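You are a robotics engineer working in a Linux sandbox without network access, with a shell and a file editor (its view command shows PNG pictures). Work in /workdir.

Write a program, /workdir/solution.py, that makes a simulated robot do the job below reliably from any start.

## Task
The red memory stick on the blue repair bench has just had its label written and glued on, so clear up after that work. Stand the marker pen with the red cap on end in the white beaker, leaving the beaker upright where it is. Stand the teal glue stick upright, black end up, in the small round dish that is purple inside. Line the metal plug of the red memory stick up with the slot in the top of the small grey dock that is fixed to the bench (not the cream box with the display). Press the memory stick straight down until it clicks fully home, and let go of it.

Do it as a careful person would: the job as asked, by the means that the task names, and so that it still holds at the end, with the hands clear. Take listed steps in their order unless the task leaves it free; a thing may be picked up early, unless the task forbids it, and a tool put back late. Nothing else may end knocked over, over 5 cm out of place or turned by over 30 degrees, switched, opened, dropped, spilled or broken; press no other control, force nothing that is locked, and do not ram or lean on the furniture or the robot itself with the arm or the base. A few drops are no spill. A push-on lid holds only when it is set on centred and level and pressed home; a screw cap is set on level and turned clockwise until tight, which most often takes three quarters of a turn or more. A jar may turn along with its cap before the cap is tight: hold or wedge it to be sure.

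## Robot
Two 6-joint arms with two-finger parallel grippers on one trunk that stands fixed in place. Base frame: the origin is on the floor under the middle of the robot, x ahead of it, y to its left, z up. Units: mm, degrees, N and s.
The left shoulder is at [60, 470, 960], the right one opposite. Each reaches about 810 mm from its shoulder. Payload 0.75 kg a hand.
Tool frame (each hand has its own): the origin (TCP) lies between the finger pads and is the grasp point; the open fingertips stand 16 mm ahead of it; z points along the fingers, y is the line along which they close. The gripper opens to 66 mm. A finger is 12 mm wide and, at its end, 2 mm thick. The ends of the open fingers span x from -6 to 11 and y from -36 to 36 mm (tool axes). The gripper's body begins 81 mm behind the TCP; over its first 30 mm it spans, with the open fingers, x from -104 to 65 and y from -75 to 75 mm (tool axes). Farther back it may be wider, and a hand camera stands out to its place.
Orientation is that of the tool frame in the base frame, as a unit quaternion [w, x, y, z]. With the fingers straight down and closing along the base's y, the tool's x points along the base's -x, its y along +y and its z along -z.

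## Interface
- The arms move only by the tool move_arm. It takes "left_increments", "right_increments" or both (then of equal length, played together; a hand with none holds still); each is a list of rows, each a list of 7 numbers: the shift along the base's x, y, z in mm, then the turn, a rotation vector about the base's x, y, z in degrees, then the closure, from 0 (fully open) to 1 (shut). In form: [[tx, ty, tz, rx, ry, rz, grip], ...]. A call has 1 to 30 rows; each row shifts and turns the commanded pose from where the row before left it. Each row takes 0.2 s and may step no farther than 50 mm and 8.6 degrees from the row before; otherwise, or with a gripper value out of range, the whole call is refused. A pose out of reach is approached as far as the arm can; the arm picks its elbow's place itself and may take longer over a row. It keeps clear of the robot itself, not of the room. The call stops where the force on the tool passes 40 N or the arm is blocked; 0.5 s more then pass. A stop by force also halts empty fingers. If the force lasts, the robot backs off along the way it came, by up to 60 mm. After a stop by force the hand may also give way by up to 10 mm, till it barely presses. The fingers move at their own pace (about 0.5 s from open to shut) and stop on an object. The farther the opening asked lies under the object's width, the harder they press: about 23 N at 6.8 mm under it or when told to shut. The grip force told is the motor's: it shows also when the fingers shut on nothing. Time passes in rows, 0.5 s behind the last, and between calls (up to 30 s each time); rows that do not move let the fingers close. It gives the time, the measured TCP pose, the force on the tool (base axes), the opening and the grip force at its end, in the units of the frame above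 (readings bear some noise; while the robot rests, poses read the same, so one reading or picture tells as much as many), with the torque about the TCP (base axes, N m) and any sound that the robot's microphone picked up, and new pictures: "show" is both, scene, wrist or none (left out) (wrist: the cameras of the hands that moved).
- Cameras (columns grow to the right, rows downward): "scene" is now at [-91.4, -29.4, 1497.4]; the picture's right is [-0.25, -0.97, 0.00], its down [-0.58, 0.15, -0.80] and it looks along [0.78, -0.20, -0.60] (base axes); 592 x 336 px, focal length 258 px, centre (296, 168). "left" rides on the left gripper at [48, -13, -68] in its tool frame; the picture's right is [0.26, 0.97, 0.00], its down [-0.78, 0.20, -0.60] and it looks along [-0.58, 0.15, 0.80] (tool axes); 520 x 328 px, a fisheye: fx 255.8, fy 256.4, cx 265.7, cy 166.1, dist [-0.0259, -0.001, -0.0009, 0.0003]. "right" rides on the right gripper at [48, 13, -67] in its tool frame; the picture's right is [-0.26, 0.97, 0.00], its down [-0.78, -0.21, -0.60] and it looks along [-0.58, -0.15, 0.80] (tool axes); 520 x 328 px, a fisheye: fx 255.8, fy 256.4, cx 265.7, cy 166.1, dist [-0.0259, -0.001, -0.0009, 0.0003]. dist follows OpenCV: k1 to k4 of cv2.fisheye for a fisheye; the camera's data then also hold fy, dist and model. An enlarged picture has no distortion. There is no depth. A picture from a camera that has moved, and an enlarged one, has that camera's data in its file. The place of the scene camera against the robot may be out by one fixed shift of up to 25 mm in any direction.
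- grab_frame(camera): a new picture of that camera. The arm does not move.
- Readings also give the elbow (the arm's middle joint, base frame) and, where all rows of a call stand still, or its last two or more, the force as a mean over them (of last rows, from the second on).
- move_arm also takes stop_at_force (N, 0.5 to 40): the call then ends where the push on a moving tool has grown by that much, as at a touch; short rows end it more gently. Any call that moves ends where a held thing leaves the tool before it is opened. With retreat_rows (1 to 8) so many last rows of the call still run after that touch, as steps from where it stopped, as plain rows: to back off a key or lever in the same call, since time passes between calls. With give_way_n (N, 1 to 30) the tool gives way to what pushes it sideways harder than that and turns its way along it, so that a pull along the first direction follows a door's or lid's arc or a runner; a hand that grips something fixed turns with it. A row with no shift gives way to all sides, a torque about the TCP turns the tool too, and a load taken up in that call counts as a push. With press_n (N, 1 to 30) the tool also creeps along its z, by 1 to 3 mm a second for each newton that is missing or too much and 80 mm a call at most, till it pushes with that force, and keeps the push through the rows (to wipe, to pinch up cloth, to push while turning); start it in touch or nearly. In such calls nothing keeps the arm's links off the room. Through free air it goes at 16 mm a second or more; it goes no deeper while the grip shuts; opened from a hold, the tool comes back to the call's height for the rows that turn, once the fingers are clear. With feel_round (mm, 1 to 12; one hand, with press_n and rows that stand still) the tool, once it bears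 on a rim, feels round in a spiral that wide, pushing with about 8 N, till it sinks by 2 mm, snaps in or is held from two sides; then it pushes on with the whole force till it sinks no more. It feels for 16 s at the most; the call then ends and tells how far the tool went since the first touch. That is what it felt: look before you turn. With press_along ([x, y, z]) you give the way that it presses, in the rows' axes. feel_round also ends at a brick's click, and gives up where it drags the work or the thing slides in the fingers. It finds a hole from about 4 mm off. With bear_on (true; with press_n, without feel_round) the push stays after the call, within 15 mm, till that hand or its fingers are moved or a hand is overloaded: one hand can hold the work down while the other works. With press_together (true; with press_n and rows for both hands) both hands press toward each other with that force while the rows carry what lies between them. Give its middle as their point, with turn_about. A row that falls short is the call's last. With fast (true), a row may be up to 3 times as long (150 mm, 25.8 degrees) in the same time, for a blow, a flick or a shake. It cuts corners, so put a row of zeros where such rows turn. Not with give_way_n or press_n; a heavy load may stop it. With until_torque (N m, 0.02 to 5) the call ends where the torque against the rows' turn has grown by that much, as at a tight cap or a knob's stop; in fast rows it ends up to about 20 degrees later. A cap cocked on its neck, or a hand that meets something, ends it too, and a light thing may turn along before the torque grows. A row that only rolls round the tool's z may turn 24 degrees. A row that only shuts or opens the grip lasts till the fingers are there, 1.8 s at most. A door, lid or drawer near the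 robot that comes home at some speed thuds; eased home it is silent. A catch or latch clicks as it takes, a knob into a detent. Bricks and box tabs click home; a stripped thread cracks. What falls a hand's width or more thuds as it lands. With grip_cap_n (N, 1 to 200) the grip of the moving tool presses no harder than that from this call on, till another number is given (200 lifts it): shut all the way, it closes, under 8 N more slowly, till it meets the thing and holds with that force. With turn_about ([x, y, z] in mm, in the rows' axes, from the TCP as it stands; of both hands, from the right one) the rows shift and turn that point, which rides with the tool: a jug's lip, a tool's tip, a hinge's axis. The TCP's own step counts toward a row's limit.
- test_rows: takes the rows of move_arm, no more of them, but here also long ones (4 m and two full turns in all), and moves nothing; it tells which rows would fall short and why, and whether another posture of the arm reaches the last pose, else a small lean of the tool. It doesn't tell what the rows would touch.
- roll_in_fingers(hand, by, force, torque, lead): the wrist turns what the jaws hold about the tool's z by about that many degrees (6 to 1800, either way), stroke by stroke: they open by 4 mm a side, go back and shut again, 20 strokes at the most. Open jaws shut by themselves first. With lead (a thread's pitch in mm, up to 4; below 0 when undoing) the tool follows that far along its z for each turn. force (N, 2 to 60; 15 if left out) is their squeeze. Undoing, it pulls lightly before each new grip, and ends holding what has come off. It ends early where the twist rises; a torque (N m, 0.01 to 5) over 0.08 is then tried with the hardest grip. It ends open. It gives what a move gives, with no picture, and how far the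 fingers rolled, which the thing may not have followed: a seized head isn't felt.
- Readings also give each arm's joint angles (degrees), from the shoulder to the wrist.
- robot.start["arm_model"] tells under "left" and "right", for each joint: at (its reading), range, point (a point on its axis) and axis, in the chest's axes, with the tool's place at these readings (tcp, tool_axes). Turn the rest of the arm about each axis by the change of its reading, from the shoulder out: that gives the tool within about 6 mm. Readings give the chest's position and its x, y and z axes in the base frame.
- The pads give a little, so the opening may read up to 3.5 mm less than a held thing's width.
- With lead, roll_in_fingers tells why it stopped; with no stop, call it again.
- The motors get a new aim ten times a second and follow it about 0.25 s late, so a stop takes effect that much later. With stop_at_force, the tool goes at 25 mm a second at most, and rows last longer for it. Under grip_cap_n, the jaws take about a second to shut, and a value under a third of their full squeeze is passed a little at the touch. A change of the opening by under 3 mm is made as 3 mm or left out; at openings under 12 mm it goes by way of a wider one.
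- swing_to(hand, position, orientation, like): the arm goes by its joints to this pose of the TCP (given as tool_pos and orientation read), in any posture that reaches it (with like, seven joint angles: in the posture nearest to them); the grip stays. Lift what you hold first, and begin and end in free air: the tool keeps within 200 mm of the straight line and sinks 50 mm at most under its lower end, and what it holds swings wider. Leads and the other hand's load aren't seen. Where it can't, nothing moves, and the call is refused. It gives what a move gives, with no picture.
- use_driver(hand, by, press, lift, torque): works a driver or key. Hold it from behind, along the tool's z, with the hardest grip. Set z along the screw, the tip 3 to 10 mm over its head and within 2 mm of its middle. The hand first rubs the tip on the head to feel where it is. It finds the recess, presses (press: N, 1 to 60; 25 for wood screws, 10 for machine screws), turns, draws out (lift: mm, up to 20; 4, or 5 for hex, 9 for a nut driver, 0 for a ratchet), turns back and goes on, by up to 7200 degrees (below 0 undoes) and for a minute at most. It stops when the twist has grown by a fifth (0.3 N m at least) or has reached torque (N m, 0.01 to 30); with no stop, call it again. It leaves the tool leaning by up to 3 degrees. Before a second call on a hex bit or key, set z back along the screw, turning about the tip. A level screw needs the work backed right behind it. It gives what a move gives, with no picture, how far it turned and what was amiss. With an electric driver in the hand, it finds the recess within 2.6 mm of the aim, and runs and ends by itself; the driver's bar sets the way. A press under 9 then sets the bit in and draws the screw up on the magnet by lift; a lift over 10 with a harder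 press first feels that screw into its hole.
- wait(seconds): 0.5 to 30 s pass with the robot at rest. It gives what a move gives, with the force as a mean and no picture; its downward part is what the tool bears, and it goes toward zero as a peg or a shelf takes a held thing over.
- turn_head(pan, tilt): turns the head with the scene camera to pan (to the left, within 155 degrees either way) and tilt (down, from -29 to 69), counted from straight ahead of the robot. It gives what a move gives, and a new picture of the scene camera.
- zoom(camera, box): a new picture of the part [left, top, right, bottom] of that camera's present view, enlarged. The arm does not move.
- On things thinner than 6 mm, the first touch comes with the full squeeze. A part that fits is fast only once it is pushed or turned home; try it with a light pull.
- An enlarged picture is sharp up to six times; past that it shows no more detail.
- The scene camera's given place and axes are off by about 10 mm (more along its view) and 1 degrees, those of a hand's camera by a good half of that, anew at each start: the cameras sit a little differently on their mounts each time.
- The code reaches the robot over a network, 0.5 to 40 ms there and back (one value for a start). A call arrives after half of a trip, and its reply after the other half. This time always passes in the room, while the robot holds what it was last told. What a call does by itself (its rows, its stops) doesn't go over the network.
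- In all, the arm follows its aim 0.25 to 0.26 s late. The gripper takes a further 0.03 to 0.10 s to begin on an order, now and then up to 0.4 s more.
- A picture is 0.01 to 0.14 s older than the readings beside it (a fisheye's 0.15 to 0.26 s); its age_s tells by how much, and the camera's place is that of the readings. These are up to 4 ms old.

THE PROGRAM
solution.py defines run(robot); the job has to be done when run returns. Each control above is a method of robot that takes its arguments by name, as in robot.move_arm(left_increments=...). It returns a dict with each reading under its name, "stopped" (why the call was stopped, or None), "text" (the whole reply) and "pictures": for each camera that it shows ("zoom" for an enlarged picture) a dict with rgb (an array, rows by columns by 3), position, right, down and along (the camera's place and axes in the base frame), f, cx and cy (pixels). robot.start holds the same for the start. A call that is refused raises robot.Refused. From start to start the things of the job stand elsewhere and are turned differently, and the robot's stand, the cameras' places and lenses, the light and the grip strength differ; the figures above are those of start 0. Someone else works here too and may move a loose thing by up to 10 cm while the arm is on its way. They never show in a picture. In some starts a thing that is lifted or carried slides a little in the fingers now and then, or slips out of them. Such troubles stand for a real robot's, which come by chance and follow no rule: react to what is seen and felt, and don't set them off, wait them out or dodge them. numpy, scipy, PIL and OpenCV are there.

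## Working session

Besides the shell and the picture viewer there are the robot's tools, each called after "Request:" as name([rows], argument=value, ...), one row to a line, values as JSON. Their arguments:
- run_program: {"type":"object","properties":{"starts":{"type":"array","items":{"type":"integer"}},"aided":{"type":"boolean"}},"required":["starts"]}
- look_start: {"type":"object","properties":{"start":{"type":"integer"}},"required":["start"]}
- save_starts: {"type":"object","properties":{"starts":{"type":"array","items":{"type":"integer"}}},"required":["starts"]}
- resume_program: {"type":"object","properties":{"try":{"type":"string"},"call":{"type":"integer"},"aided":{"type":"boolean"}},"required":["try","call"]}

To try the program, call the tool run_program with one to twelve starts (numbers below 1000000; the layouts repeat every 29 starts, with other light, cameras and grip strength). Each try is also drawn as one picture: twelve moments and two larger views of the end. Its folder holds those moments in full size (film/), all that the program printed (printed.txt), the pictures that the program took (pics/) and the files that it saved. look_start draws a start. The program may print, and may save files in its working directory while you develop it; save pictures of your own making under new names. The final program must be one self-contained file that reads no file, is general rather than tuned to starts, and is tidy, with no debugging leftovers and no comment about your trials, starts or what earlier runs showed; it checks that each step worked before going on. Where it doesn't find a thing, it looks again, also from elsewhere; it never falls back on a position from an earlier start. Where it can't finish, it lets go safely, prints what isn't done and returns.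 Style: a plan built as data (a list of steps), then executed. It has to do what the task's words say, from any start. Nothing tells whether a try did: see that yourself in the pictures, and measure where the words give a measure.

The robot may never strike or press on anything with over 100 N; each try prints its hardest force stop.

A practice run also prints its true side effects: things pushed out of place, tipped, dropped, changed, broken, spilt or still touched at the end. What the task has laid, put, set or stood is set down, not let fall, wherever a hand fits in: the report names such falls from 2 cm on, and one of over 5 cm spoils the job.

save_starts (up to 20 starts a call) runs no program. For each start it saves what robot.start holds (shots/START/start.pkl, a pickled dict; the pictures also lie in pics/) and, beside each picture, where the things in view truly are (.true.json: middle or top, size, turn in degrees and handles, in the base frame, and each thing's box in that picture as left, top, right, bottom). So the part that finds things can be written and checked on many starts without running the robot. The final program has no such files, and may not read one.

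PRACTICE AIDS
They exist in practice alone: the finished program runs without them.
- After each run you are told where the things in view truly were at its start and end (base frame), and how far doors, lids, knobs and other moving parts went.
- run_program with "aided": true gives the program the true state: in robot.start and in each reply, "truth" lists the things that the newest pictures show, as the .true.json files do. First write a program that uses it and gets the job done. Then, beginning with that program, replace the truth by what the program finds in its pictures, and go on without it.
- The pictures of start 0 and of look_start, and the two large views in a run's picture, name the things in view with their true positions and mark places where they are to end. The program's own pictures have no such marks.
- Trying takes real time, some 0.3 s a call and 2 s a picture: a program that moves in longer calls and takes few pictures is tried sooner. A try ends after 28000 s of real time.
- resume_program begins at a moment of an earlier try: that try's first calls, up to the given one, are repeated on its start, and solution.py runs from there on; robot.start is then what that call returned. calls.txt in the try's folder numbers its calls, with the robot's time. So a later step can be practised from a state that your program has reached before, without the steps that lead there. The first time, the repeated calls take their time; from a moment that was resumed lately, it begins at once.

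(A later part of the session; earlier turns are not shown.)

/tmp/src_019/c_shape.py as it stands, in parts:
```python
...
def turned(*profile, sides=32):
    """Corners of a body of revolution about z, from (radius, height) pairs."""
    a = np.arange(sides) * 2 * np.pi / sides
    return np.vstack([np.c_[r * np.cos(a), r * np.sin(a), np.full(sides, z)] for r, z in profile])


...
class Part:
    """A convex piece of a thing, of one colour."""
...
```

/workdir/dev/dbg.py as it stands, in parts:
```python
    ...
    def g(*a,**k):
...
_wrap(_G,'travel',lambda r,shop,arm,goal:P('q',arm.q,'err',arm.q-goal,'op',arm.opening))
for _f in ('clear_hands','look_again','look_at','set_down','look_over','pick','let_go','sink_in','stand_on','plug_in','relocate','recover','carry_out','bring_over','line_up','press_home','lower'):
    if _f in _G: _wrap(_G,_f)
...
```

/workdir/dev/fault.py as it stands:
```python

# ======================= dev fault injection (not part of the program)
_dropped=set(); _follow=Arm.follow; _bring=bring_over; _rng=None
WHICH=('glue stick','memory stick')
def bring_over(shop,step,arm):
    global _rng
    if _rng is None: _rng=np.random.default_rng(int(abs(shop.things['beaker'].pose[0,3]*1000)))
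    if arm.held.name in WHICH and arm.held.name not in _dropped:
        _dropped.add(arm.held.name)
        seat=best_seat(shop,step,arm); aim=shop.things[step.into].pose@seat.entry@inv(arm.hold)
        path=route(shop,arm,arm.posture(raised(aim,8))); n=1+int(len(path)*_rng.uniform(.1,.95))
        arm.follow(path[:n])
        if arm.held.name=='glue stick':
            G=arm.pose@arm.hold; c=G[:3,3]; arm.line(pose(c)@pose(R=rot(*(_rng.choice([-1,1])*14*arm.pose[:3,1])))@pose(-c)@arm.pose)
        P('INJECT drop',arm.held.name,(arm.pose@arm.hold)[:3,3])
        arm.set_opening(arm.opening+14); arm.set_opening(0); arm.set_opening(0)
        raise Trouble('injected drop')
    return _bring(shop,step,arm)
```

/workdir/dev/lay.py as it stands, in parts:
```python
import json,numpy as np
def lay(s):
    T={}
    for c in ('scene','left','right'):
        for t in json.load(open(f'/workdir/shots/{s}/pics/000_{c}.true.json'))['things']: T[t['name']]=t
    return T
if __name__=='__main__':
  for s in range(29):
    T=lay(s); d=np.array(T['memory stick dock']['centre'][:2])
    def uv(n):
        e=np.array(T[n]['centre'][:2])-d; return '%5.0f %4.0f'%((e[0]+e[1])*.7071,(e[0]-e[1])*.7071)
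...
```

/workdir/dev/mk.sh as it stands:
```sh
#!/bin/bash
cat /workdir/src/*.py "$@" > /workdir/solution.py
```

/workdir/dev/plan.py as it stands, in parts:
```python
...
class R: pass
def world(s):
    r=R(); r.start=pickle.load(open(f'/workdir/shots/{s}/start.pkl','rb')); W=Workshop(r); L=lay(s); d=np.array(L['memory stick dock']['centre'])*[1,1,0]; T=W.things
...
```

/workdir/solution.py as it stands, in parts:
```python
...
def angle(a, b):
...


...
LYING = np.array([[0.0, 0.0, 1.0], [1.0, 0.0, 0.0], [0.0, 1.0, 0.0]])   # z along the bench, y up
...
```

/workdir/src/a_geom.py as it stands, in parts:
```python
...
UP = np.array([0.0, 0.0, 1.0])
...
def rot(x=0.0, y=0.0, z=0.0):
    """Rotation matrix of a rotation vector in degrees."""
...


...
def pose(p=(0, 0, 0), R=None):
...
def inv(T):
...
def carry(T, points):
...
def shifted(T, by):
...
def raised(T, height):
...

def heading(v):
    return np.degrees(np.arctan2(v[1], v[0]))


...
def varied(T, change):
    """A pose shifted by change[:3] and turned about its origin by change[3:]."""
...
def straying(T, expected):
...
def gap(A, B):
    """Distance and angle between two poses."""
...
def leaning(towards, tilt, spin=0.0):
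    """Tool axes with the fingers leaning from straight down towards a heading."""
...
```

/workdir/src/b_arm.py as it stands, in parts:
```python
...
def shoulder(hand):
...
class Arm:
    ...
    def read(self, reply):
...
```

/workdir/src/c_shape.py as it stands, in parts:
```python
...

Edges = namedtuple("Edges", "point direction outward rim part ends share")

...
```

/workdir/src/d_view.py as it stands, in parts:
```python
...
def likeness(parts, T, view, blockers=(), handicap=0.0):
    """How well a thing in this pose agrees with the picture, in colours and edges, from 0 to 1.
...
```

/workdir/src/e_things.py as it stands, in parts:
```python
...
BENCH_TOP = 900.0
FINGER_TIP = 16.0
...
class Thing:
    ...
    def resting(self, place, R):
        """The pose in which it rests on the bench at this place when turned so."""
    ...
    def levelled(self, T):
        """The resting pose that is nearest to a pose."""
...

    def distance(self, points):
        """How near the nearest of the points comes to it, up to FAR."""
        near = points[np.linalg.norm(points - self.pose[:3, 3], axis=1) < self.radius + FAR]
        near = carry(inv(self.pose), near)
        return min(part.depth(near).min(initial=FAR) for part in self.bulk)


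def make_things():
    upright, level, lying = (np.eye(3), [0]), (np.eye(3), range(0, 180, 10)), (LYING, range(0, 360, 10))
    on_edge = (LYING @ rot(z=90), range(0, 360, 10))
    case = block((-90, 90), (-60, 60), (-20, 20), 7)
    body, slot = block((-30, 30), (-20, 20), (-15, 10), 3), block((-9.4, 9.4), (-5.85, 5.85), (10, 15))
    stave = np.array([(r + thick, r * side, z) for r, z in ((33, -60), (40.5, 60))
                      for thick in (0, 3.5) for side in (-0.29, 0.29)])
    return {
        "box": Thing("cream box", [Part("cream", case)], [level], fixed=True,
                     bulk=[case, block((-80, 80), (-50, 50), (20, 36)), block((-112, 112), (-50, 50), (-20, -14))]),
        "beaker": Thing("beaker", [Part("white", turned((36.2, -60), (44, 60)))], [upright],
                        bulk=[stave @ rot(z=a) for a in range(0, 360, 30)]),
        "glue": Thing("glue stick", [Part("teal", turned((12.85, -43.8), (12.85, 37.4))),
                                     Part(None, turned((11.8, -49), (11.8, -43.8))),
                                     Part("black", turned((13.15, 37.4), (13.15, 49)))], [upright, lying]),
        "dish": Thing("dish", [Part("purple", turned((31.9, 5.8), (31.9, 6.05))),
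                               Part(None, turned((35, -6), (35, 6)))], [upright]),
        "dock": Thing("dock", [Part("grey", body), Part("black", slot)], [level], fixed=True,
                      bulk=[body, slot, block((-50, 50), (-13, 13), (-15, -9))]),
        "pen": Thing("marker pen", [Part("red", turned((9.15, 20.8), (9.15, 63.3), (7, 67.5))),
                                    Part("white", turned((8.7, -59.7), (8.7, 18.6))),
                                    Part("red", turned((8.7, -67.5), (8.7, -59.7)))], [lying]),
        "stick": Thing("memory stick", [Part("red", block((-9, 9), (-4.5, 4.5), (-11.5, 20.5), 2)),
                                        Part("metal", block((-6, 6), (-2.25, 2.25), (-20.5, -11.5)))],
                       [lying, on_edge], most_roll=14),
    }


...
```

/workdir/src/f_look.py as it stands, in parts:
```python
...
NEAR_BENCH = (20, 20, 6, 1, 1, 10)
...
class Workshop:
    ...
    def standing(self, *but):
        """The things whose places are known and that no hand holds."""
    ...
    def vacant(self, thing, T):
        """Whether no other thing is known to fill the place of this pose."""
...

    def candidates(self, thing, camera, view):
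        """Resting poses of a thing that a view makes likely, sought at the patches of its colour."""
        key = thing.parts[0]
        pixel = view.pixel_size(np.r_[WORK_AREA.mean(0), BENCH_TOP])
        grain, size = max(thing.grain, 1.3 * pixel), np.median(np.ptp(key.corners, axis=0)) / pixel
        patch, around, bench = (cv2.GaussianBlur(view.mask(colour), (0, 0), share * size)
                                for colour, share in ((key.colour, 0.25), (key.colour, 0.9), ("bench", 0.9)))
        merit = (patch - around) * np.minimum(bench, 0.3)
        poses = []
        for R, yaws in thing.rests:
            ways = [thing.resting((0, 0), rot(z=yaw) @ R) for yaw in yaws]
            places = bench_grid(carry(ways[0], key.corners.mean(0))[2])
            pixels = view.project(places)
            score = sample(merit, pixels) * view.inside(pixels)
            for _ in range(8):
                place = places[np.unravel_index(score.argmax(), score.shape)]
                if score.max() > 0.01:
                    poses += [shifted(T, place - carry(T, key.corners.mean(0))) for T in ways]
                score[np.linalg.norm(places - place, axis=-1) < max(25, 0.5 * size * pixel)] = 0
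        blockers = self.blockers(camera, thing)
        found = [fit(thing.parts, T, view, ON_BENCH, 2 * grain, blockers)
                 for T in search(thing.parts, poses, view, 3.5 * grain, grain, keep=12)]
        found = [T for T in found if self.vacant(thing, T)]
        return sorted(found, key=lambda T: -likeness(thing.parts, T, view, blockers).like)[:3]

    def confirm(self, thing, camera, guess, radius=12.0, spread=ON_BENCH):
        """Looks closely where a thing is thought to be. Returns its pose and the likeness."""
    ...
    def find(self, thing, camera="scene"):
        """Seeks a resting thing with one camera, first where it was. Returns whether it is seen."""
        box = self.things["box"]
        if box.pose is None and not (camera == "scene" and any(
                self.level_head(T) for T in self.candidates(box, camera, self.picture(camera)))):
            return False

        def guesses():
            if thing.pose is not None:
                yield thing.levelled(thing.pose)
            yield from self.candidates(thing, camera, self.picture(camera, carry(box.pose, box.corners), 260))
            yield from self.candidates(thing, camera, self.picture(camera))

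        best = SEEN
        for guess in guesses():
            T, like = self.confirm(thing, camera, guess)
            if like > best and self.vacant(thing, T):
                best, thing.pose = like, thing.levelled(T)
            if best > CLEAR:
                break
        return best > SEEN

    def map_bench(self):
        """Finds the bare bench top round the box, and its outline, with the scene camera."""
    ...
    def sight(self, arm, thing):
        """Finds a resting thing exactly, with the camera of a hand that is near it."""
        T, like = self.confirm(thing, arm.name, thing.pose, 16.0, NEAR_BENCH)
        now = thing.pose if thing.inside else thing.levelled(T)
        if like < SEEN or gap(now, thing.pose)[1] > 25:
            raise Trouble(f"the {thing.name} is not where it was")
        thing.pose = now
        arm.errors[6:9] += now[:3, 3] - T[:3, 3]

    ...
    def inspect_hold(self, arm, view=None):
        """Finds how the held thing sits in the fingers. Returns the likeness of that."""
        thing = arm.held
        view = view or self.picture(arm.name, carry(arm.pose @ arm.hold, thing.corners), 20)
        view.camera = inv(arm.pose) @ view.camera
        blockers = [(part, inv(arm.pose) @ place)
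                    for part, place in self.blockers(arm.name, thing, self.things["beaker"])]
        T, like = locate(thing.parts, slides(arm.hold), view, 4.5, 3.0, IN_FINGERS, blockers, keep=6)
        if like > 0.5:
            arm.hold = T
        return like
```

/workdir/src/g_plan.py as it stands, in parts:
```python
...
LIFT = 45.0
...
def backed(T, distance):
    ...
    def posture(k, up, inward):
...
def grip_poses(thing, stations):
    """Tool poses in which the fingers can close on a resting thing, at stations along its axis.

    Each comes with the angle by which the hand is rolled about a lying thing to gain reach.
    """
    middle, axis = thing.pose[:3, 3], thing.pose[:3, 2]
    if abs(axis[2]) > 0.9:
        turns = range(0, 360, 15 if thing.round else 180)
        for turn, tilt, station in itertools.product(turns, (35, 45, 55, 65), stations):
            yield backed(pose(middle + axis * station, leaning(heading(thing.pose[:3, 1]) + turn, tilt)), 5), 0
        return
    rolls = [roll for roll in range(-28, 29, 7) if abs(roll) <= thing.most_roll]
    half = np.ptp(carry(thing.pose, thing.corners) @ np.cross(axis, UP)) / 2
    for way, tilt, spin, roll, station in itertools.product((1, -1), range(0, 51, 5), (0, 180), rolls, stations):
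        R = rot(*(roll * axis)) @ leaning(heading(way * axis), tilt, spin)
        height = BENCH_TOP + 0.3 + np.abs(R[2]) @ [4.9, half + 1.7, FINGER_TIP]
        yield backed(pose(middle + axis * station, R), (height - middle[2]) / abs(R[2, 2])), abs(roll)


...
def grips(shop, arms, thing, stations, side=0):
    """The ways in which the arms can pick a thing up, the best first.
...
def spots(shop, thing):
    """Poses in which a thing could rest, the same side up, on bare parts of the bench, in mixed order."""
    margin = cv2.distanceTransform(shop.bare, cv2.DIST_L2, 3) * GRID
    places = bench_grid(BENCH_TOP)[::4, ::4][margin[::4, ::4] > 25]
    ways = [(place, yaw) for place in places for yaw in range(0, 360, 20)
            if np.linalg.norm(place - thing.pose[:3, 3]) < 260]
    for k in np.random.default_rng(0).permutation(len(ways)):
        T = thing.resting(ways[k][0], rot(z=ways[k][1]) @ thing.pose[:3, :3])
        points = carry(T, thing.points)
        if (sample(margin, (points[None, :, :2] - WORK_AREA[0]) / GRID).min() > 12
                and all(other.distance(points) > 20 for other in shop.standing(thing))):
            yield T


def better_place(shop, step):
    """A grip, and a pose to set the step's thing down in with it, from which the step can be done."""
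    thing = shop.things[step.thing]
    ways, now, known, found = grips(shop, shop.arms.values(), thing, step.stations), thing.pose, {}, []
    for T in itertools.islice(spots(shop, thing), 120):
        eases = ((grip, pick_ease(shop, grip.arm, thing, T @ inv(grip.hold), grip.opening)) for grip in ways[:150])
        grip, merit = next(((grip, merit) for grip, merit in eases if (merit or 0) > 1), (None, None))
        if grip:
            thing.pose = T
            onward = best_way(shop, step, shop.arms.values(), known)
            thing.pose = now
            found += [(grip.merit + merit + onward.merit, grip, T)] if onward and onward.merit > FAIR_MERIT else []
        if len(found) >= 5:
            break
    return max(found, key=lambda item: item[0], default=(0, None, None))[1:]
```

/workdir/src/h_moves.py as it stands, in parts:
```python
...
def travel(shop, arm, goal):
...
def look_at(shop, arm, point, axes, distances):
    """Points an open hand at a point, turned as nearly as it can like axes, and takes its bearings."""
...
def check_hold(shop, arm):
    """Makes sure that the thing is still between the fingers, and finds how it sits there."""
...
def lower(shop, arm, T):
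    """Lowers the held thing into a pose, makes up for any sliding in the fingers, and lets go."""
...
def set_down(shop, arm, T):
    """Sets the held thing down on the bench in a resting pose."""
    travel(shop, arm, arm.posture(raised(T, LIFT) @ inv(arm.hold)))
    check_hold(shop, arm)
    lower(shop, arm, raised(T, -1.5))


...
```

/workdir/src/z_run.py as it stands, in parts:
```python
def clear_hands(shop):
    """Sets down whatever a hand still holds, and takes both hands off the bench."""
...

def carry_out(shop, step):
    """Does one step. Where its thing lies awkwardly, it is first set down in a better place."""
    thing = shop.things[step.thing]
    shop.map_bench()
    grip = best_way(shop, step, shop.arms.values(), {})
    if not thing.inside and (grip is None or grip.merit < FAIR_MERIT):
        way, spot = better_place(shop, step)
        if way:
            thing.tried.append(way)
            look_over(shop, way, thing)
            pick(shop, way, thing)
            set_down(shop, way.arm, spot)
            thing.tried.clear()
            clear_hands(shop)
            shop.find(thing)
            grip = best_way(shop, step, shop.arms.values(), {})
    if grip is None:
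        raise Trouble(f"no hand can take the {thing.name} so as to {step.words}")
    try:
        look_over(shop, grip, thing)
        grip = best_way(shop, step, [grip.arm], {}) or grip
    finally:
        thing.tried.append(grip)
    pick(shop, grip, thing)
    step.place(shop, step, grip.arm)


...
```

```bash
cd /workdir; cp -r src /tmp/src_025; python3 - <<'E'
import re
def sub(f,a,b):
    s=open(f).read(); assert s.count(a)==1,(f,a,s.count(a)); open(f,'w').write(s.replace(a,b))
# shapes: ring
sub('src/c_shape.py','''Edges = namedtuple(''','''def ring(*profile, thick=3.5):
    """Corners of twelve staves that make a hollow wall about z, from its inner (radius, height) pairs."""
    stave = np.array([(r + out, r * side, z) for r, z in profile for out in (0, thick) for side in (-0.29, 0.29)])
    return [stave @ rot(z=a) for a in range(0, 360, 30)]


Edges = namedtuple(''')
sub('src/e_things.py','''    stave = np.array([(r + thick, r * side, z) for r, z in ((33, -60), (40.5, 60))
                      for thick in (0, 3.5) for side in (-0.29, 0.29)])
''','')
sub('src/e_things.py','''                        bulk=[stave @ rot(z=a) for a in range(0, 360, 30)]),''','''                        bulk=ring((33, -60), (40.5, 60))),''')
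sub('src/e_things.py','''                               Part(None, turned((35, -6), (35, 6)))], [upright]),''','''                               Part(None, turned((35, -6), (35, 6)))], [upright],
                      bulk=ring((31.5, -6), (31.5, 6)) + [turned((35, -6), (35, -3.5), sides=12)]),''')
sub('src/e_things.py','''    def distance(self, points):''','''    def slid(self, rest, T):
        """A resting pose, shifted and turned on the bench to where a fit has put it."""
        return varied(rest, straying(T, rest) * [1, 1, 0, 0, 0, not (self.round and is_upright(rest))])

    def distance(self, points):''')
sub('src/a_geom.py','''def heading(v):''','''def is_upright(T):
    return abs(T[2, 2]) > 0.8


def heading(v):''')
sub('src/f_look.py','''    def candidates(self, thing, camera, view):''','''    def propped(self, thing, T):
        """How a lying thing comes to rest at the place of a pose, on the bench or on the low things there."""
        T = thing.levelled(T)
        along, heights, tilts = np.arange(-0.5, 0.5, 0.02) * thing.length, np.arange(60.0), np.arange(-30, 31)
        under = (T[:3, 3] + along[:, None, None] * T[:3, 2]) * [1, 1, 0] + (BENCH_TOP + heights[:, None]) * UP
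        filled = [part.depth(carry(inv(other.pose), under)) < 0
                  for other in self.standing(thing) if other.fixed or other.name == "dish" for part in other.bulk]
        floor = (np.any(filled, axis=0) * heights).max(1)
        lifts = (floor - np.tan(np.radians(tilts))[:, None] * along).max(1)
        return varied(T, np.r_[0, 0, lifts.min(), tilts[lifts.argmin()] * np.cross(T[:3, 2], UP)])

    def lookalikes(self, thing, rest):
        """A resting pose, and the others that the scene camera could take for it."""
        found = [rest]
        if not is_upright(rest):
            ray = self.head_given[:3, 3] - rest[:3, 3]
            for turn in (0,) if thing.round else (0, 90):
                trials = [shifted(rest, ray / ray[2] * up) @ pose(R=rot(z=turn)) for up in range(-40, 41, 2)]
                for miss, T in sorted(((abs(P[2, 3] - T[2, 3]), P) for T in trials
                                       for P in [self.propped(thing, T)]), key=lambda item: item[0]):
                    if miss < 3 and all(max(np.divide(gap(T, other), [7, 4])) > 1 for other in found):
                        found.append(T)
        return found

    def candidates(self, thing, camera, view):''')
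sub('src/f_look.py','''                yield thing.levelled(thing.pose)
''','''                yield thing.pose
''')
sub('src/f_look.py','''        for guess in guesses():
            T, like = self.confirm(thing, camera, guess)
            if like > best and self.vacant(thing, T):
                best, thing.pose = like, thing.levelled(T)''','''        for rest in (rest for guess in guesses() for rest in self.lookalikes(thing, guess)):
            T, like = self.confirm(thing, camera, rest)
            if like > best and self.vacant(thing, T):
                best, thing.pose = like, thing.slid(rest, T)''')
sub('src/f_look.py','''        found = [T for T in found if self.vacant(thing, T)]
        return sorted(found, key=lambda T: -likeness(thing.parts, T, view, blockers).like)[:3]''','''        found = [T for T in found if self.vacant(thing, T)]
        found.sort(key=lambda T: -likeness(thing.parts, T, view, blockers).like)
        return [thing.levelled(T) for T in found[:3]]''')
sub('src/f_look.py','''        now = thing.pose if thing.inside else thing.levelled(T)
''','''        now = thing.slid(thing.pose, T)
''')
sub('src/g_plan.py','''    if abs(axis[2]) > 0.9:
''','''    if is_upright(thing.pose):
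''')
sub('src/g_plan.py','''    half = np.ptp(carry(thing.pose, thing.corners) @ np.cross(axis, UP)) / 2
''','''    level = thing.levelled(thing.pose)
    half = np.ptp(carry(level, thing.corners) @ np.cross(level[:3, 2], UP)) / 2
    depth = min(level[2, 3] - BENCH_TOP - 0.3, 9.5)   # of the fingertips under the axis
''')
sub('src/g_plan.py','''        R = rot(*(roll * axis)) @ leaning(heading(way * axis), tilt, spin)
        height = BENCH_TOP + 0.3 + np.abs(R[2]) @ [4.9, half + 1.7, FINGER_TIP]
        yield backed(pose(middle + axis * station, R), (height - middle[2]) / abs(R[2, 2])), abs(roll)''','''        R = rot(*(roll * axis)) @ leaning(heading(way * axis), tilt, spin)
        height = np.abs(R[2]) @ [4.9, half + 1.7, FINGER_TIP] - depth
        yield backed(pose(middle + axis * station, R), height / abs(R[2, 2])), abs(roll)''')
sub('src/g_plan.py','''        T = thing.resting(ways[k][0], rot(z=ways[k][1]) @ thing.pose[:3, :3])''','''        T = thing.levelled(pose(ways[k][0], rot(z=ways[k][1]) @ thing.pose[:3, :3]))''')
sub('src/g_plan.py','''    ways, now, known, found = grips(shop, shop.arms.values(), thing, step.stations), thing.pose, {}, []
''','''    now, known, found = thing.pose, {}, []
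    ways = (grips(shop, shop.arms.values(), thing, step.stations)
            or grips(shop, shop.arms.values(), thing, np.linspace(-0.4, 0.4, 7) * thing.length))
''')
sub('src/h_moves.py','''    travel(shop, arm, arm.posture(raised(T, LIFT) @ inv(arm.hold)))
    check_hold(shop, arm)
    lower(shop, arm, raised(T, -1.5))
''','''    thing = arm.held
    travel(shop, arm, arm.posture(raised(T, LIFT) @ inv(arm.hold)))
    check_hold(shop, arm)
    lower(shop, arm, raised(T, -1.5))
    thing.pose = T
''')
sub('src/z_run.py','''def carry_out(shop, step):''','''def examine(shop, thing):
    """Tells with the nearer hand's camera how a thing has come to lie, where that is in doubt."""
    point, rests = thing.pose[:3, 3], shop.lookalikes(thing, thing.pose)
    if len(rests) > 1:
        arm = min(shop.arms.values(), key=lambda arm: np.linalg.norm(point - shoulder(arm.name)))
        look_at(shop, arm, point, leaning(heading(point - shoulder(arm.name)), 10), (130, 170, 220))
        thing.pose = max(rests, key=lambda rest: shop.confirm(thing, arm.name, rest, 16.0, NEAR_BENCH)[1])
        clear_hands(shop)


def carry_out(shop, step):''')
sub('src/z_run.py','''    shop.map_bench()
''','''    shop.map_bench()
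    if thing.tried:
        examine(shop, thing)
''')
sub('dev/dbg.py',"'look_again','look_at'","'examine','look_at'")
E
cat dev/t.py; cat dev/plan.py; cat dev/holds.py | head -30
```

```text
import glob,json,pickle,sys,os,time
for f in sorted(glob.glob('/workdir/src/*.py')): exec(compile(open(f).read(),f,'exec'))
np.set_printoptions(suppress=True,precision=2,linewidth=170)
def load(png):
    p=json.load(open(png[:-4]+'.json')); p['rgb']=cv2.imread(png)[:,:,::-1].copy(); return p
def draw(view,items,sc=1,gamma=.7):
    im=(255*(view.rgb[:,:,::-1]/255)**gamma).astype(np.uint8); im=np.ascontiguousarray(cv2.resize(im,None,fx=sc,fy=sc,interpolation=cv2.INTER_CUBIC))
    for parts,T,col in items:
        e=outline(parts,T,view,5*view.pixel_size(T[:3,3]))[0]
        for u in (view.project(carry(T,e.point))+.5)*sc-.5: cv2.circle(im,(int(round(u[0]*8)),int(round(u[1]*8))),6,col,-1,cv2.LINE_AA,3)
    return im
def sheet(ims,cols,f='/tmp/a.png',sc=1):
    h=max(i.shape[0] for i in ims); w=max(i.shape[1] for i in ims); g=[]
    for i in ims:
        c=np.zeros((h,w,3),np.uint8); c[:i.shape[0],:i.shape[1]]=i; g.append(c)
    while len(g)%cols: g.append(np.zeros_like(g[0]))
    o=np.vstack([np.hstack(g[i:i+cols]) for i in range(0,len(g),cols)])
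    cv2.imwrite(f,cv2.resize(o,None,fx=sc,fy=sc,interpolation=cv2.INTER_AREA))
from scipy.optimize import least_squares
exec(open('/workdir/dev/t.py').read())
exec(open('/workdir/dev/lay.py').read().split('if __name')[0])
class R: pass
def world(s):
    r=R(); r.start=pickle.load(open(f'/workdir/shots/{s}/start.pkl','rb')); W=Workshop(r); L=lay(s); d=np.array(L['memory stick dock']['centre'])*[1,1,0]; T=W.things
    for n,k in {'rinsing beaker':'beaker','bed glue dauber':'glue','glue dish':'dish'}.items(): T[k].pose=T[k].resting(L[n]['centre'],np.eye(3))
    T['pen'].pose=T['pen'].resting(L['marker pen']['centre'],rot(z=L['marker pen']['yaw'])@LYING)
    T['stick'].pose=T['stick'].resting(d+[-134,-77,0],rot(z=45)@LYING); T['dock'].pose=T['dock'].resting(d,rot(z=45)); T['box'].pose=T['box'].resting(d+[127,-127,0],rot(z=45))
    W.picture=lambda *a:View(r.start['pictures']['scene']); W.map_bench()
    return W
def desc(W,arm,T,op,ig):
    return 'hd%4.0f t%2.0f/%2.0f %s j%2.0f r%2.0f'%(heading(T[:3,2]),angle(T[:3,2],-UP),np.degrees(np.arcsin(abs(T[2,1]))),'lo' if T[2,0]<0 else 'up',joint_room(arm.posture(T)),room(W,T,op,ig))
if __name__=='__main__':
  for s in range(29):
    W=world(s); out=[]; t=time.time()
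    for st in PLAN:
        th=W.things[st.thing]; tg=W.things[st.into]; g=best_way(W,st,W.arms.values(),{})
        if g is None: out.append('NONE'.ljust(55))
        else:
            se=max(seats(W,st,g.arm,g.hold),key=lambda x:x.merit)
            out.append('%s %.1f s%2.0f %s>%s l%2.0f'%(g.arm.name[0],g.merit,abs(inv(g.hold)[2,3]),desc(W,g.arm,th.pose@inv(g.hold),g.opening,[th]),desc(W,g.arm,tg.pose@se.final@inv(g.hold),th.across(g.hold)+10,[th]),min(angle(se.final[:3,2],UP),angle(se.final[:3,2],-UP))))
        th.pose=tg.pose@pose((0,0,st.floor+th.length/2))
    print('%2d'%s,' | '.join(out),round(time.time()-t,1),flush=True)
exec(open('/workdir/dev/t.py').read())
def loadpk(f):
    d=pickle.load(open(f,'rb'))
    rgb=cv2.imdecode(d['png'],1)
    v=View(dict(rgb=rgb,f=d['focal'][0],fy=d['focal'][1],cx=d['centre'][0]+.5,cy=d['centre'][1]+.5,model='fisheye' if d['dist'] is not None else None,dist=d['dist']),d['camera'])
    d['view']=v; d['parts']=[Part(c,p) for c,p in d['parts']]; d['blockers']=[(Part(c,p),B) for (c,p),B in d['blockers']]
    return d
def kind(d): return {('red',3):'pen',('teal',3):'glue',('red',2):'stick',('grey',2):'dock'}.get((d['parts'][0][0] if isinstance(d['parts'][0],tuple) else d['parts'][0].colour,len(d['parts'])))
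def files(k,hold=True):
    out=[]
    for f in sorted(glob.glob('/workdir/runs/0[12]*/v*.pkl')):
        d=pickle.load(open(f,'rb'))
        if kind(d)==k and (d['args'][2][1]<1)==hold: out.append(f)
    return out
def nums(parts,T,view,blockers):
    pixel=view.pixel_size(T[:3,3]); edges,_=outline(parts,T,view,4*pixel,blockers)
    if len(edges.point)<8: return 0,0,0
    _,offset,weight=match(parts,T,view,edges,4,False); P=carry(T,edges.point)
    seen=view.inside(view.project(P),3); ln=seen*4*pixel/np.linalg.norm(P-view.eye,axis=1)*view.focal[0]
    m=weight*np.exp(-(offset/2)**2)
    return (m*ln*edges.rim).sum()/max((ln*edges.rim).sum(),1),contrast(parts,T,view,max(1.5,2.5*pixel),blockers=blockers)[0],(ln*edges.rim).sum()
if __name__=='__main__':
  for f in files('pen'):
    d=loadpk(f); parts,view,bl=d['parts'],d['view'],d['blockers']; radius,grain,spread=d['args']; g=d['guesses']
    found=[fit(parts,g[0],view,spread,.6*grain,bl,colours=False)]
    for T in search(parts,g,view,radius,grain,bl,4):
        for slack in (2.5*grain,grain): T=fit(parts,T,view,spread,slack,bl)
        found.append(T)
    print(f[14:-4],'%2.0f'%angle(g[0][:3,2]*np.sign(g[0][2,2]),UP),' | '.join('%4.0f s%.2f c%.2f L%4.0f'%(straying(T,g[0])[4],*nums(parts,T,view,bl)) for T in found),flush=True)
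```

```bash
cd /workdir; python3 - <<'E'
exec(open('/workdir/dev/plan.py').read().split("if __name__=='__main__':\n  for s in range(29)")[0])
W=world(0); g=W.things['glue']; d=W.things['dish']; st=W.things['stick']
for off in (0,20,40,70):
    t=time.time(); r=W.lookalikes(g,g.resting(d.pose[:3,3]+[off,0,0],LYING)); print(off,[(T[:3,3]-d.pose[:3,3]*[1,1,0],round(90-angle(T[:3,2],UP))) for T in r],time.time()-t)
t=time.time(); print([(T[:3,3],T[2,:3]) for T in W.lookalikes(st,st.pose)],time.time()-t)
E
dev/mk.sh dev/dbg.py dev/fault.py; python3 -c "import ast;ast.parse(open('/workdir/solution.py').read())"
```

```text
0 [(array([  0.  ,   0.  , 913.15]), 0), (array([-10.74,  -0.5 , 924.15]), 0)] 0.6427371501922607
20 [(array([ 20.  ,   0.  , 913.15]), 0), (array([  8.92,  -0.5 , 924.15]), 0)] 0.6089789867401123
40 [(array([ 40.  ,   0.  , 913.15]), 0), (array([ 12.58,  -1.21, 935.88]), 14), (array([ 19.44,  -0.91, 934.09]), 21)] 0.49445366859436035
70 [(array([ 70.  ,   0.  , 913.15]), 0), (array([ 31.8 ,  -1.61, 945.52]), 30)] 0.3470726013183594
[(array([418. ,  50. , 904.5]), array([0., 1., 0.])), (array([414.56,  49.46, 909.  ]), array([1., 0., 0.]))] 0.690310001373291
```

```bash
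cd /workdir; python3 - <<'E'
exec(open('/workdir/dev/plan.py').read().split("if __name__=='__main__':\n  for s in range(29)")[0])
W=world(0); g=W.things['glue']; d=W.things['dish']; st=W.things['stick']
print(W.things['dock'].pose[:3,3]-d.pose[:3,3])
for off in (0,20,40,60,80,100):
    t=time.time(); r=W.lookalikes(g,g.resting(d.pose[:3,3]+[0,off,0],rot(z=90)@LYING)); print(off,[(T[:3,3]-d.pose[:3,3]*[1,1,0],round(90-angle(T[:3,2],UP))) for T in r],time.time()-t)
E
```

```text
[ 16. 127.   9.]
0 [(array([  0.  ,   0.  , 913.15]), 0), (array([-10.74,  -0.5 , 924.15]), 0)] 0.36162328720092773
20 [(array([  0.  ,  20.  , 913.15]), 0), (array([-10.74,  19.15, 922.5 ]), 8), (array([-12.89,  18.99, 924.15]), 0)] 0.35359716415405273
40 [(array([  0.  ,  40.  , 913.15]), 0), (array([-10.74,  38.81, 923.53]), -6)] 0.3604154586791992
60 [(array([  0.  ,  60.  , 913.15]), 0), (array([-10.74,  58.47, 922.27]), -5)] 0.36014556884765625
80 [(array([  0.  ,  80.  , 913.15]), 0), (array([-17.18,  77.  , 930.17]), 7)] 0.35839200019836426
100 [(array([  0.  , 100.  , 913.15]), 0), (array([-17.18,  96.46, 928.56]), 17)] 0.35600829124450684
```

Request:
run_program(starts=[0,2,15,26,5,10], aided=true)

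```text
start 0: the program ran to its end; ended at 480 s after 313 calls; force stops 0; side effects: none; picture: runs/026_start0/film.png
truly, at the start (base frame, mm): marker pen middle [486.0, -71.0, 909.0], turned -39.0 degrees; rinsing beaker middle [645.0, -221.0, 960.0], turned 78.0 degrees; bed glue dauber middle [455.0, 93.0, 949.0], turned -10.0 degrees; glue dish middle [536.0, 0.0, 906.0], turned 169.0 degrees; memory stick dock middle [552.0, 127.0, 915.0], turned -135.0 degrees; first aid cabinet door middle [429.0, -642.0, 1530.0], turned to 0.0 degrees (shut 0.0, open 105.0)
truly, at the end (base frame, mm): marker pen middle [642.0, -218.0, 971.0], turned 7.0 degrees; rinsing beaker middle [645.0, -221.0, 960.0], turned 78.0 degrees; bed glue dauber middle [535.0, 1.0, 952.0], turned -9.0 degrees; glue dish middle [536.0, 0.0, 906.0], turned 169.0 degrees; memory stick dock middle [552.0, 127.0, 915.0], turned -135.0 degrees
truly, parts that move: first aid cabinet door turns from 0 (shut) to 105 (open) degrees: 0 at the start, 0 to 0 on the way, 0 at the end; writer copy button slides from 0 (shut) to 3 (open) mm: -0 at the start, -0 to -0 on the way, -0 at the end; writer file dial turns from 0 (shut) to 120 (open) degrees: 0 at the start, 0 to 0 on the way, 0 at the end; laptop power button slides from 0 (shut) to 2 (open) mm: -0 at the start, -0 to -0 on the way, -0 at the end
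Trouble: injected drop
Trouble: injected drop
Done: stand the marker pen in the beaker
Done: stand the glue stick in the dish
Done: press the memory stick into the dock

start 2: the program ran to its end; ended at 533 s after 390 calls; force stops 0; side effects: glue stick tipped; glue stick was dropped, not set down; picture: runs/026_start2/film.png
truly, at the start (base frame, mm): marker pen middle [467.0, -33.0, 909.0], turned -31.0 degrees; rinsing beaker middle [626.0, -183.0, 960.0], turned 122.0 degrees; bed glue dauber middle [467.0, 139.0, 949.0], turned 158.0 degrees; glue dish middle [566.0, 25.0, 906.0], turned 116.0 degrees; memory stick dock middle [552.0, 127.0, 915.0], turned -135.0 degrees
truly, at the end (base frame, mm): marker pen middle [624.0, -185.0, 971.0], turned 11.0 degrees; rinsing beaker middle [626.0, -183.0, 960.0], turned 122.0 degrees; bed glue dauber middle [516.0, -15.0, 913.0], turned 10.0 degrees; glue dish middle [566.0, 25.0, 906.0], turned 117.0 degrees; memory stick dock middle [552.0, 127.0, 915.0], turned -135.0 degrees
truly, parts that move: writer file dial turns from 0 (shut) to 120 (open) degrees: 0 at the start, 0 to 0 on the way, 0 at the end; writer copy button slides from 0 (shut) to 3 (open) mm: -0 at the start, -0 to -0 on the way, -0 at the end; first aid cabinet door turns from 0 (shut) to 105 (open) degrees: 0 at the start, 0 to 0 on the way, 0 at the end; laptop power button slides from 0 (shut) to 2 (open) mm: -0 at the start, -0 to -0 on the way, -0 at the end
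Trouble: injected drop
Trouble: the things are not seen that it takes to stand the glue stick in the dish
Trouble: the things are not seen that it takes to stand the glue stick in the dish
Trouble: injected drop
Done: stand the marker pen in the beaker
Not done: stand the glue stick in the dish
Done: press the memory stick into the dock

start 15: the program ran to its end; ended at 543 s after 342 calls; force stops 0; side effects: none; picture: runs/026_start15/film.png
truly, at the start (base frame, mm): marker pen middle [447.0, -58.0, 909.0], turned 133.0 degrees; rinsing beaker middle [651.0, -202.0, 960.0], turned -147.0 degrees; bed glue dauber middle [477.0, 94.0, 949.0], turned 64.0 degrees; glue dish middle [527.0, 37.0, 906.0], turned 24.0 degrees; memory stick dock middle [552.0, 127.0, 915.0], turned -135.0 degrees; first aid cabinet door middle [429.0, -642.0, 1530.0], turned to 0.0 degrees (shut 0.0, open 105.0)
truly, at the end (base frame, mm): marker pen middle [650.0, -202.0, 971.0], turned -6.0 degrees; rinsing beaker middle [651.0, -202.0, 960.0], turned -147.0 degrees; bed glue dauber middle [528.0, 37.0, 952.0], turned 69.0 degrees; glue dish middle [527.0, 37.0, 906.0], turned 24.0 degrees; memory stick dock middle [552.0, 127.0, 915.0], turned -135.0 degrees
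truly, parts that move: first aid cabinet door turns from 0 (shut) to 105 (open) degrees: 0 at the start, 0 to 0 on the way, 0 at the end; writer file dial turns from 0 (shut) to 120 (open) degrees: 0 at the start, 0 to 0 on the way, 0 at the end; writer copy button slides from 0 (shut) to 3 (open) mm: -0 at the start, -0 to -0 on the way, -0 at the end; laptop power button slides from 0 (shut) to 2 (open) mm: -0 at the start, -0 to -0 on the way, -0 at the end
Trouble: injected drop
Trouble: the glue stick is not where it was
Trouble: the glue stick is not where it was
Trouble: injected drop
Done: stand the marker pen in the beaker
Done: stand the glue stick in the dish
Done: press the memory stick into the dock

start 26: the program ran to its end; ended at 594 s after 396 calls; force stops 0; side effects: none; picture: runs/026_start26/film.png
truly, at the start (base frame, mm): marker pen middle [576.0, -129.0, 908.0], turned -105.0 degrees; rinsing beaker middle [653.0, -232.0, 960.0], turned 3.0 degrees; bed glue dauber middle [535.0, 82.0, 949.0], turned -160.0 degrees; glue dish middle [580.0, 8.0, 906.0], turned -164.0 degrees; memory stick dock middle [587.0, 92.0, 915.0], turned -135.0 degrees
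truly, at the end (base frame, mm): marker pen middle [653.0, -234.0, 971.0], turned 79.0 degrees; rinsing beaker middle [653.0, -232.0, 960.0], turned 3.0 degrees; bed glue dauber middle [579.0, 9.0, 952.0], turned 12.0 degrees; glue dish middle [580.0, 8.0, 906.0], turned -164.0 degrees; memory stick dock middle [587.0, 92.0, 915.0], turned -135.0 degrees
truly, parts that move: writer file dial turns from 0 (shut) to 120 (open) degrees: 0 at the start, 0 to 0 on the way, 0 at the end; writer copy button slides from 0 (shut) to 3 (open) mm: -0 at the start, -0 to -0 on the way, -0 at the end; laptop power button slides from 0 (shut) to 2 (open) mm: -0 at the start, -0 to -0 on the way, -0 at the end
Trouble: injected drop
Trouble: the glue stick is not where it was
Trouble: the glue stick is not where it was
Trouble: the left arm was stopped in row 7 (left hand): the held thing left the tool; the commanded pose is now the measured one
Trouble: injected drop
Done: stand the marker pen in the beaker
Done: stand the glue stick in the dish
Done: press the memory stick into the dock

start 5: the program ran to its end; ended at 514 s after 329 calls; force stops 0; side effects: none; picture: runs/026_start5/film.png
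truly, at the start (base frame, mm): marker pen middle [521.0, -43.0, 909.0], turned -36.0 degrees; rinsing beaker middle [680.0, -175.0, 960.0], turned 106.0 degrees; bed glue dauber middle [564.0, 216.0, 949.0], turned 39.0 degrees; glue dish middle [524.0, 76.0, 906.0], turned 136.0 degrees; memory stick dock middle [587.0, 163.0, 915.0], turned -135.0 degrees; first aid cabinet door middle [464.0, -606.0, 1530.0], turned to 0.0 degrees (shut 0.0, open 105.0)
truly, at the end (base frame, mm): marker pen middle [676.0, -173.0, 971.0], turned 22.0 degrees; rinsing beaker middle [680.0, -175.0, 960.0], turned 106.0 degrees; bed glue dauber middle [523.0, 76.0, 952.0], turned -41.0 degrees; glue dish middle [524.0, 76.0, 906.0], turned 136.0 degrees; memory stick dock middle [587.0, 163.0, 915.0], turned -135.0 degrees
truly, parts that move: first aid cabinet door turns from 0 (shut) to 105 (open) degrees: 0 at the start, 0 to 0 on the way, 0 at the end; writer copy button slides from 0 (shut) to 3 (open) mm: -0 at the start, -0 to -0 on the way, -0 at the end; writer file dial turns from 0 (shut) to 120 (open) degrees: 0 at the start, 0 to 0 on the way, 0 at the end; laptop power button slides from 0 (shut) to 2 (open) mm: -0 at the start, -0 to -0 on the way, -0 at the end
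Trouble: injected drop
Trouble: the glue stick is not where it was
Trouble: injected drop
Trouble: no hand can take the memory stick so as to press the memory stick into the dock
Trouble: no hand can take the memory stick so as to press the memory stick into the dock
Trouble: no hand can take the memory stick so as to press the memory stick into the dock
Trouble: no hand can take the memory stick so as to press the memory stick into the dock
Trouble: no hand can take the memory stick so as to press the memory stick into the dock
Trouble: no hand can take the memory stick so as to press the memory stick into the dock
Done: stand the marker pen in the beaker
Done: stand the glue stick in the dish
Not done: press the memory stick into the dock

start 10: the program ran to its end; ended at 450 s after 297 calls; force stops 0; side effects: none; picture: runs/026_start10/film.png
truly, at the start (base frame, mm): marker pen middle [523.0, -28.0, 909.0], turned 135.0 degrees; rinsing beaker middle [638.0, -129.0, 960.0], turned -105.0 degrees; bed glue dauber middle [484.0, 175.0, 949.0], turned -53.0 degrees; glue dish middle [549.0, 69.0, 906.0], turned 126.0 degrees; memory stick dock middle [587.0, 163.0, 915.0], turned -135.0 degrees; first aid cabinet door middle [464.0, -606.0, 1530.0], turned to 0.0 degrees (shut 0.0, open 105.0)
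truly, at the end (base frame, mm): marker pen middle [635.0, -129.0, 971.0], turned 81.0 degrees; rinsing beaker middle [638.0, -129.0, 960.0], turned -105.0 degrees; bed glue dauber middle [545.0, 65.0, 952.0], turned 151.0 degrees; glue dish middle [548.0, 67.0, 906.0], turned 125.0 degrees; memory stick dock middle [587.0, 163.0, 915.0], turned -135.0 degrees
truly, parts that move: first aid cabinet door turns from 0 (shut) to 105 (open) degrees: 0 at the start, 0 to 0 on the way, 0 at the end; writer copy button slides from 0 (shut) to 3 (open) mm: -0 at the start, -0 to -0 on the way, -0 at the end; writer file dial turns from 0 (shut) to 120 (open) degrees: 0 at the start, 0 to 0 on the way, 0 at the end; laptop power button slides from 0 (shut) to 2 (open) mm: -0 at the start, -0 to -0 on the way, -0 at the end
Trouble: injected drop
Trouble: the glue stick is not where it was
Trouble: injected drop
Done: stand the marker pen in the beaker
Done: stand the glue stick in the dish
Done: press the memory stick into the dock
```

```bash
cd /workdir; for s in 2 15 26 5 10; do echo == $s; grep -nE "INJECT|TROUBLE|examine|^carry_out|UNSEEN" runs/026_start$s/log.txt | cut -c1-150 | head -24; done
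```

```text
== 2
28:carry_out pen #16
108:carry_out glue #55
144: INJECT drop glue stick [ 515.7   85.2 1010.5]
145: TROUBLE injected drop
165:  UNSEEN (array([455.6, 137.6, 949. ]), [0.0, 0.0, 1.0]) (array([516., -15., 913.]), 10.0, 90)
185:  UNSEEN (array([455.6, 137.6, 949. ]), [0.0, 0.0, 1.0]) (array([516., -15., 913.]), 10.0, 90)
198:  UNSEEN (array([455.6, 137.6, 949. ]), [0.0, 0.0, 1.0]) (array([516., -15., 913.]), 10.0, 90)
211:  UNSEEN (array([455.6, 137.6, 949. ]), [0.0, 0.0, 1.0]) (array([516., -15., 913.]), 10.0, 90)
228:  UNSEEN (array([455.6, 137.6, 949. ]), [0.0, 0.0, 1.0]) (array([516., -15., 913.]), 10.0, 90)
247:  UNSEEN (array([455.6, 137.6, 949. ]), [0.0, 0.0, 1.0]) (array([516., -15., 913.]), 10.0, 90)
270:  UNSEEN (array([455.6, 137.6, 949. ]), [0.0, 0.0, 1.0]) (array([516., -15., 913.]), 10.0, 90)
290:  UNSEEN (array([455.6, 137.6, 949. ]), [0.0, 0.0, 1.0]) (array([516., -15., 913.]), 10.0, 90)
303:  UNSEEN (array([455.6, 137.6, 949. ]), [0.0, 0.0, 1.0]) (array([516., -15., 913.]), 10.0, 90)
316:  UNSEEN (array([455.6, 137.6, 949. ]), [0.0, 0.0, 1.0]) (array([516., -15., 913.]), 10.0, 90)
333:  UNSEEN (array([455.6, 137.6, 949. ]), [0.0, 0.0, 1.0]) (array([516., -15., 913.]), 10.0, 90)
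352:  UNSEEN (array([455.6, 137.6, 949. ]), [0.0, 0.0, 1.0]) (array([516., -15., 913.]), 10.0, 90)
375:  UNSEEN (array([455.6, 137.6, 949. ]), [0.0, 0.0, 1.0]) (array([516., -15., 913.]), 10.0, 90)
386:carry_out stick #253
522: INJECT drop memory stick [449.7  19.  950.1]
523: TROUBLE injected drop
543:  UNSEEN (array([499.7, -16.9, 913.1]), [-0.13, 0.99, 0.0]) (array([516., -15., 913.]), 10.0, 90)
557:carry_out stick #329
558: examine memory stick #330
670:  UNSEEN (array([499.7, -16.9, 913.1]), [-0.13, 0.99, 0.0]) (array([516., -15., 913.]), 10.0, 90)
== 15
28:carry_out pen #16
107:carry_out glue #54
143: INJECT drop glue stick [530.2  61.5 992.1]
144: TROUBLE injected drop
183:carry_out glue #103
184: examine glue stick #104
232:   TROUBLE the glue stick is not where it was
263:carry_out glue #131
264: examine glue stick #132
326:   TROUBLE the glue stick is not where it was
357:carry_out glue #158
358: examine glue stick #159
540:carry_out stick #241
574: INJECT drop memory stick [458.9  43.5 948. ]
575: TROUBLE injected drop
606:carry_out stick #282
607: examine memory stick #283
== 26
34:carry_out pen #22
120:carry_out glue #68
156: INJECT drop glue stick [595.4  16.5 994.7]
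157: TROUBLE injected drop
174:  UNSEEN (array([593.1, -10.2, 906. ]), [0.0, 0.0, 1.0]) (array([580.,   8., 906.]), -164.0, 0)
198:carry_out glue #113
199: examine glue stick #114
226:   TROUBLE the glue stick is not where it was
250:carry_out glue #128
251: examine glue stick #129
287:   TROUBLE the glue stick is not where it was
312:carry_out glue #149
313: examine glue stick #150
420:   TROUBLE the left arm was stopped in row 7 (left hand): the held thing left the tool; the commanded pose is now the measured one
455:carry_out glue #225
456: examine glue stick #226
530:carry_out stick #262
565: INJECT drop memory stick [522.   -7.2 946. ]
566: TROUBLE injected drop
590:carry_out stick #296
591: examine memory stick #297
== 5
28:carry_out pen #16
108:carry_out glue #55
145: INJECT drop glue stick [552.6 133.9 991.6]
146: TROUBLE injected drop
183:carry_out glue #100
184: examine glue stick #101
233:   TROUBLE the glue stick is not where it was
268:carry_out glue #127
269: examine glue stick #128
429:carry_out stick #188
549: INJECT drop memory stick [573.6 134.6 984.9]
550: TROUBLE injected drop
574:carry_out stick #250
575: examine memory stick #251
591: TROUBLE no hand can take the memory stick so as to press the memory stick into the dock
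610:carry_out stick #264
611: examine memory stick #265
627: TROUBLE no hand can take the memory stick so as to press the memory stick into the dock
646:carry_out stick #277
647: examine memory stick #278
663: TROUBLE no hand can take the memory stick so as to press the memory stick into the dock
682:carry_out stick #290
683: examine memory stick #291
699: TROUBLE no hand can take the memory stick so as to press the memory stick into the dock
== 10
28:carry_out pen #16
55:   UNSEEN (array([ 670.2, -135. ,  960. ]), [0.0, 0.0, 1.0]) (array([ 638., -129.,  960.]), -105.0, 0)
121:carry_out glue #61
158: INJECT drop glue stick [611.6  87.1 990. ]
159: TROUBLE injected drop
192:carry_out glue #103
193: examine glue stick #104
222:   TROUBLE the glue stick is not where it was
254:carry_out glue #127
255: examine glue stick #128
400:carry_out stick #203
435: INJECT drop memory stick [532.9  95.2 944.1]
436: TROUBLE injected drop
459:carry_out stick #237
460: examine memory stick #238
```

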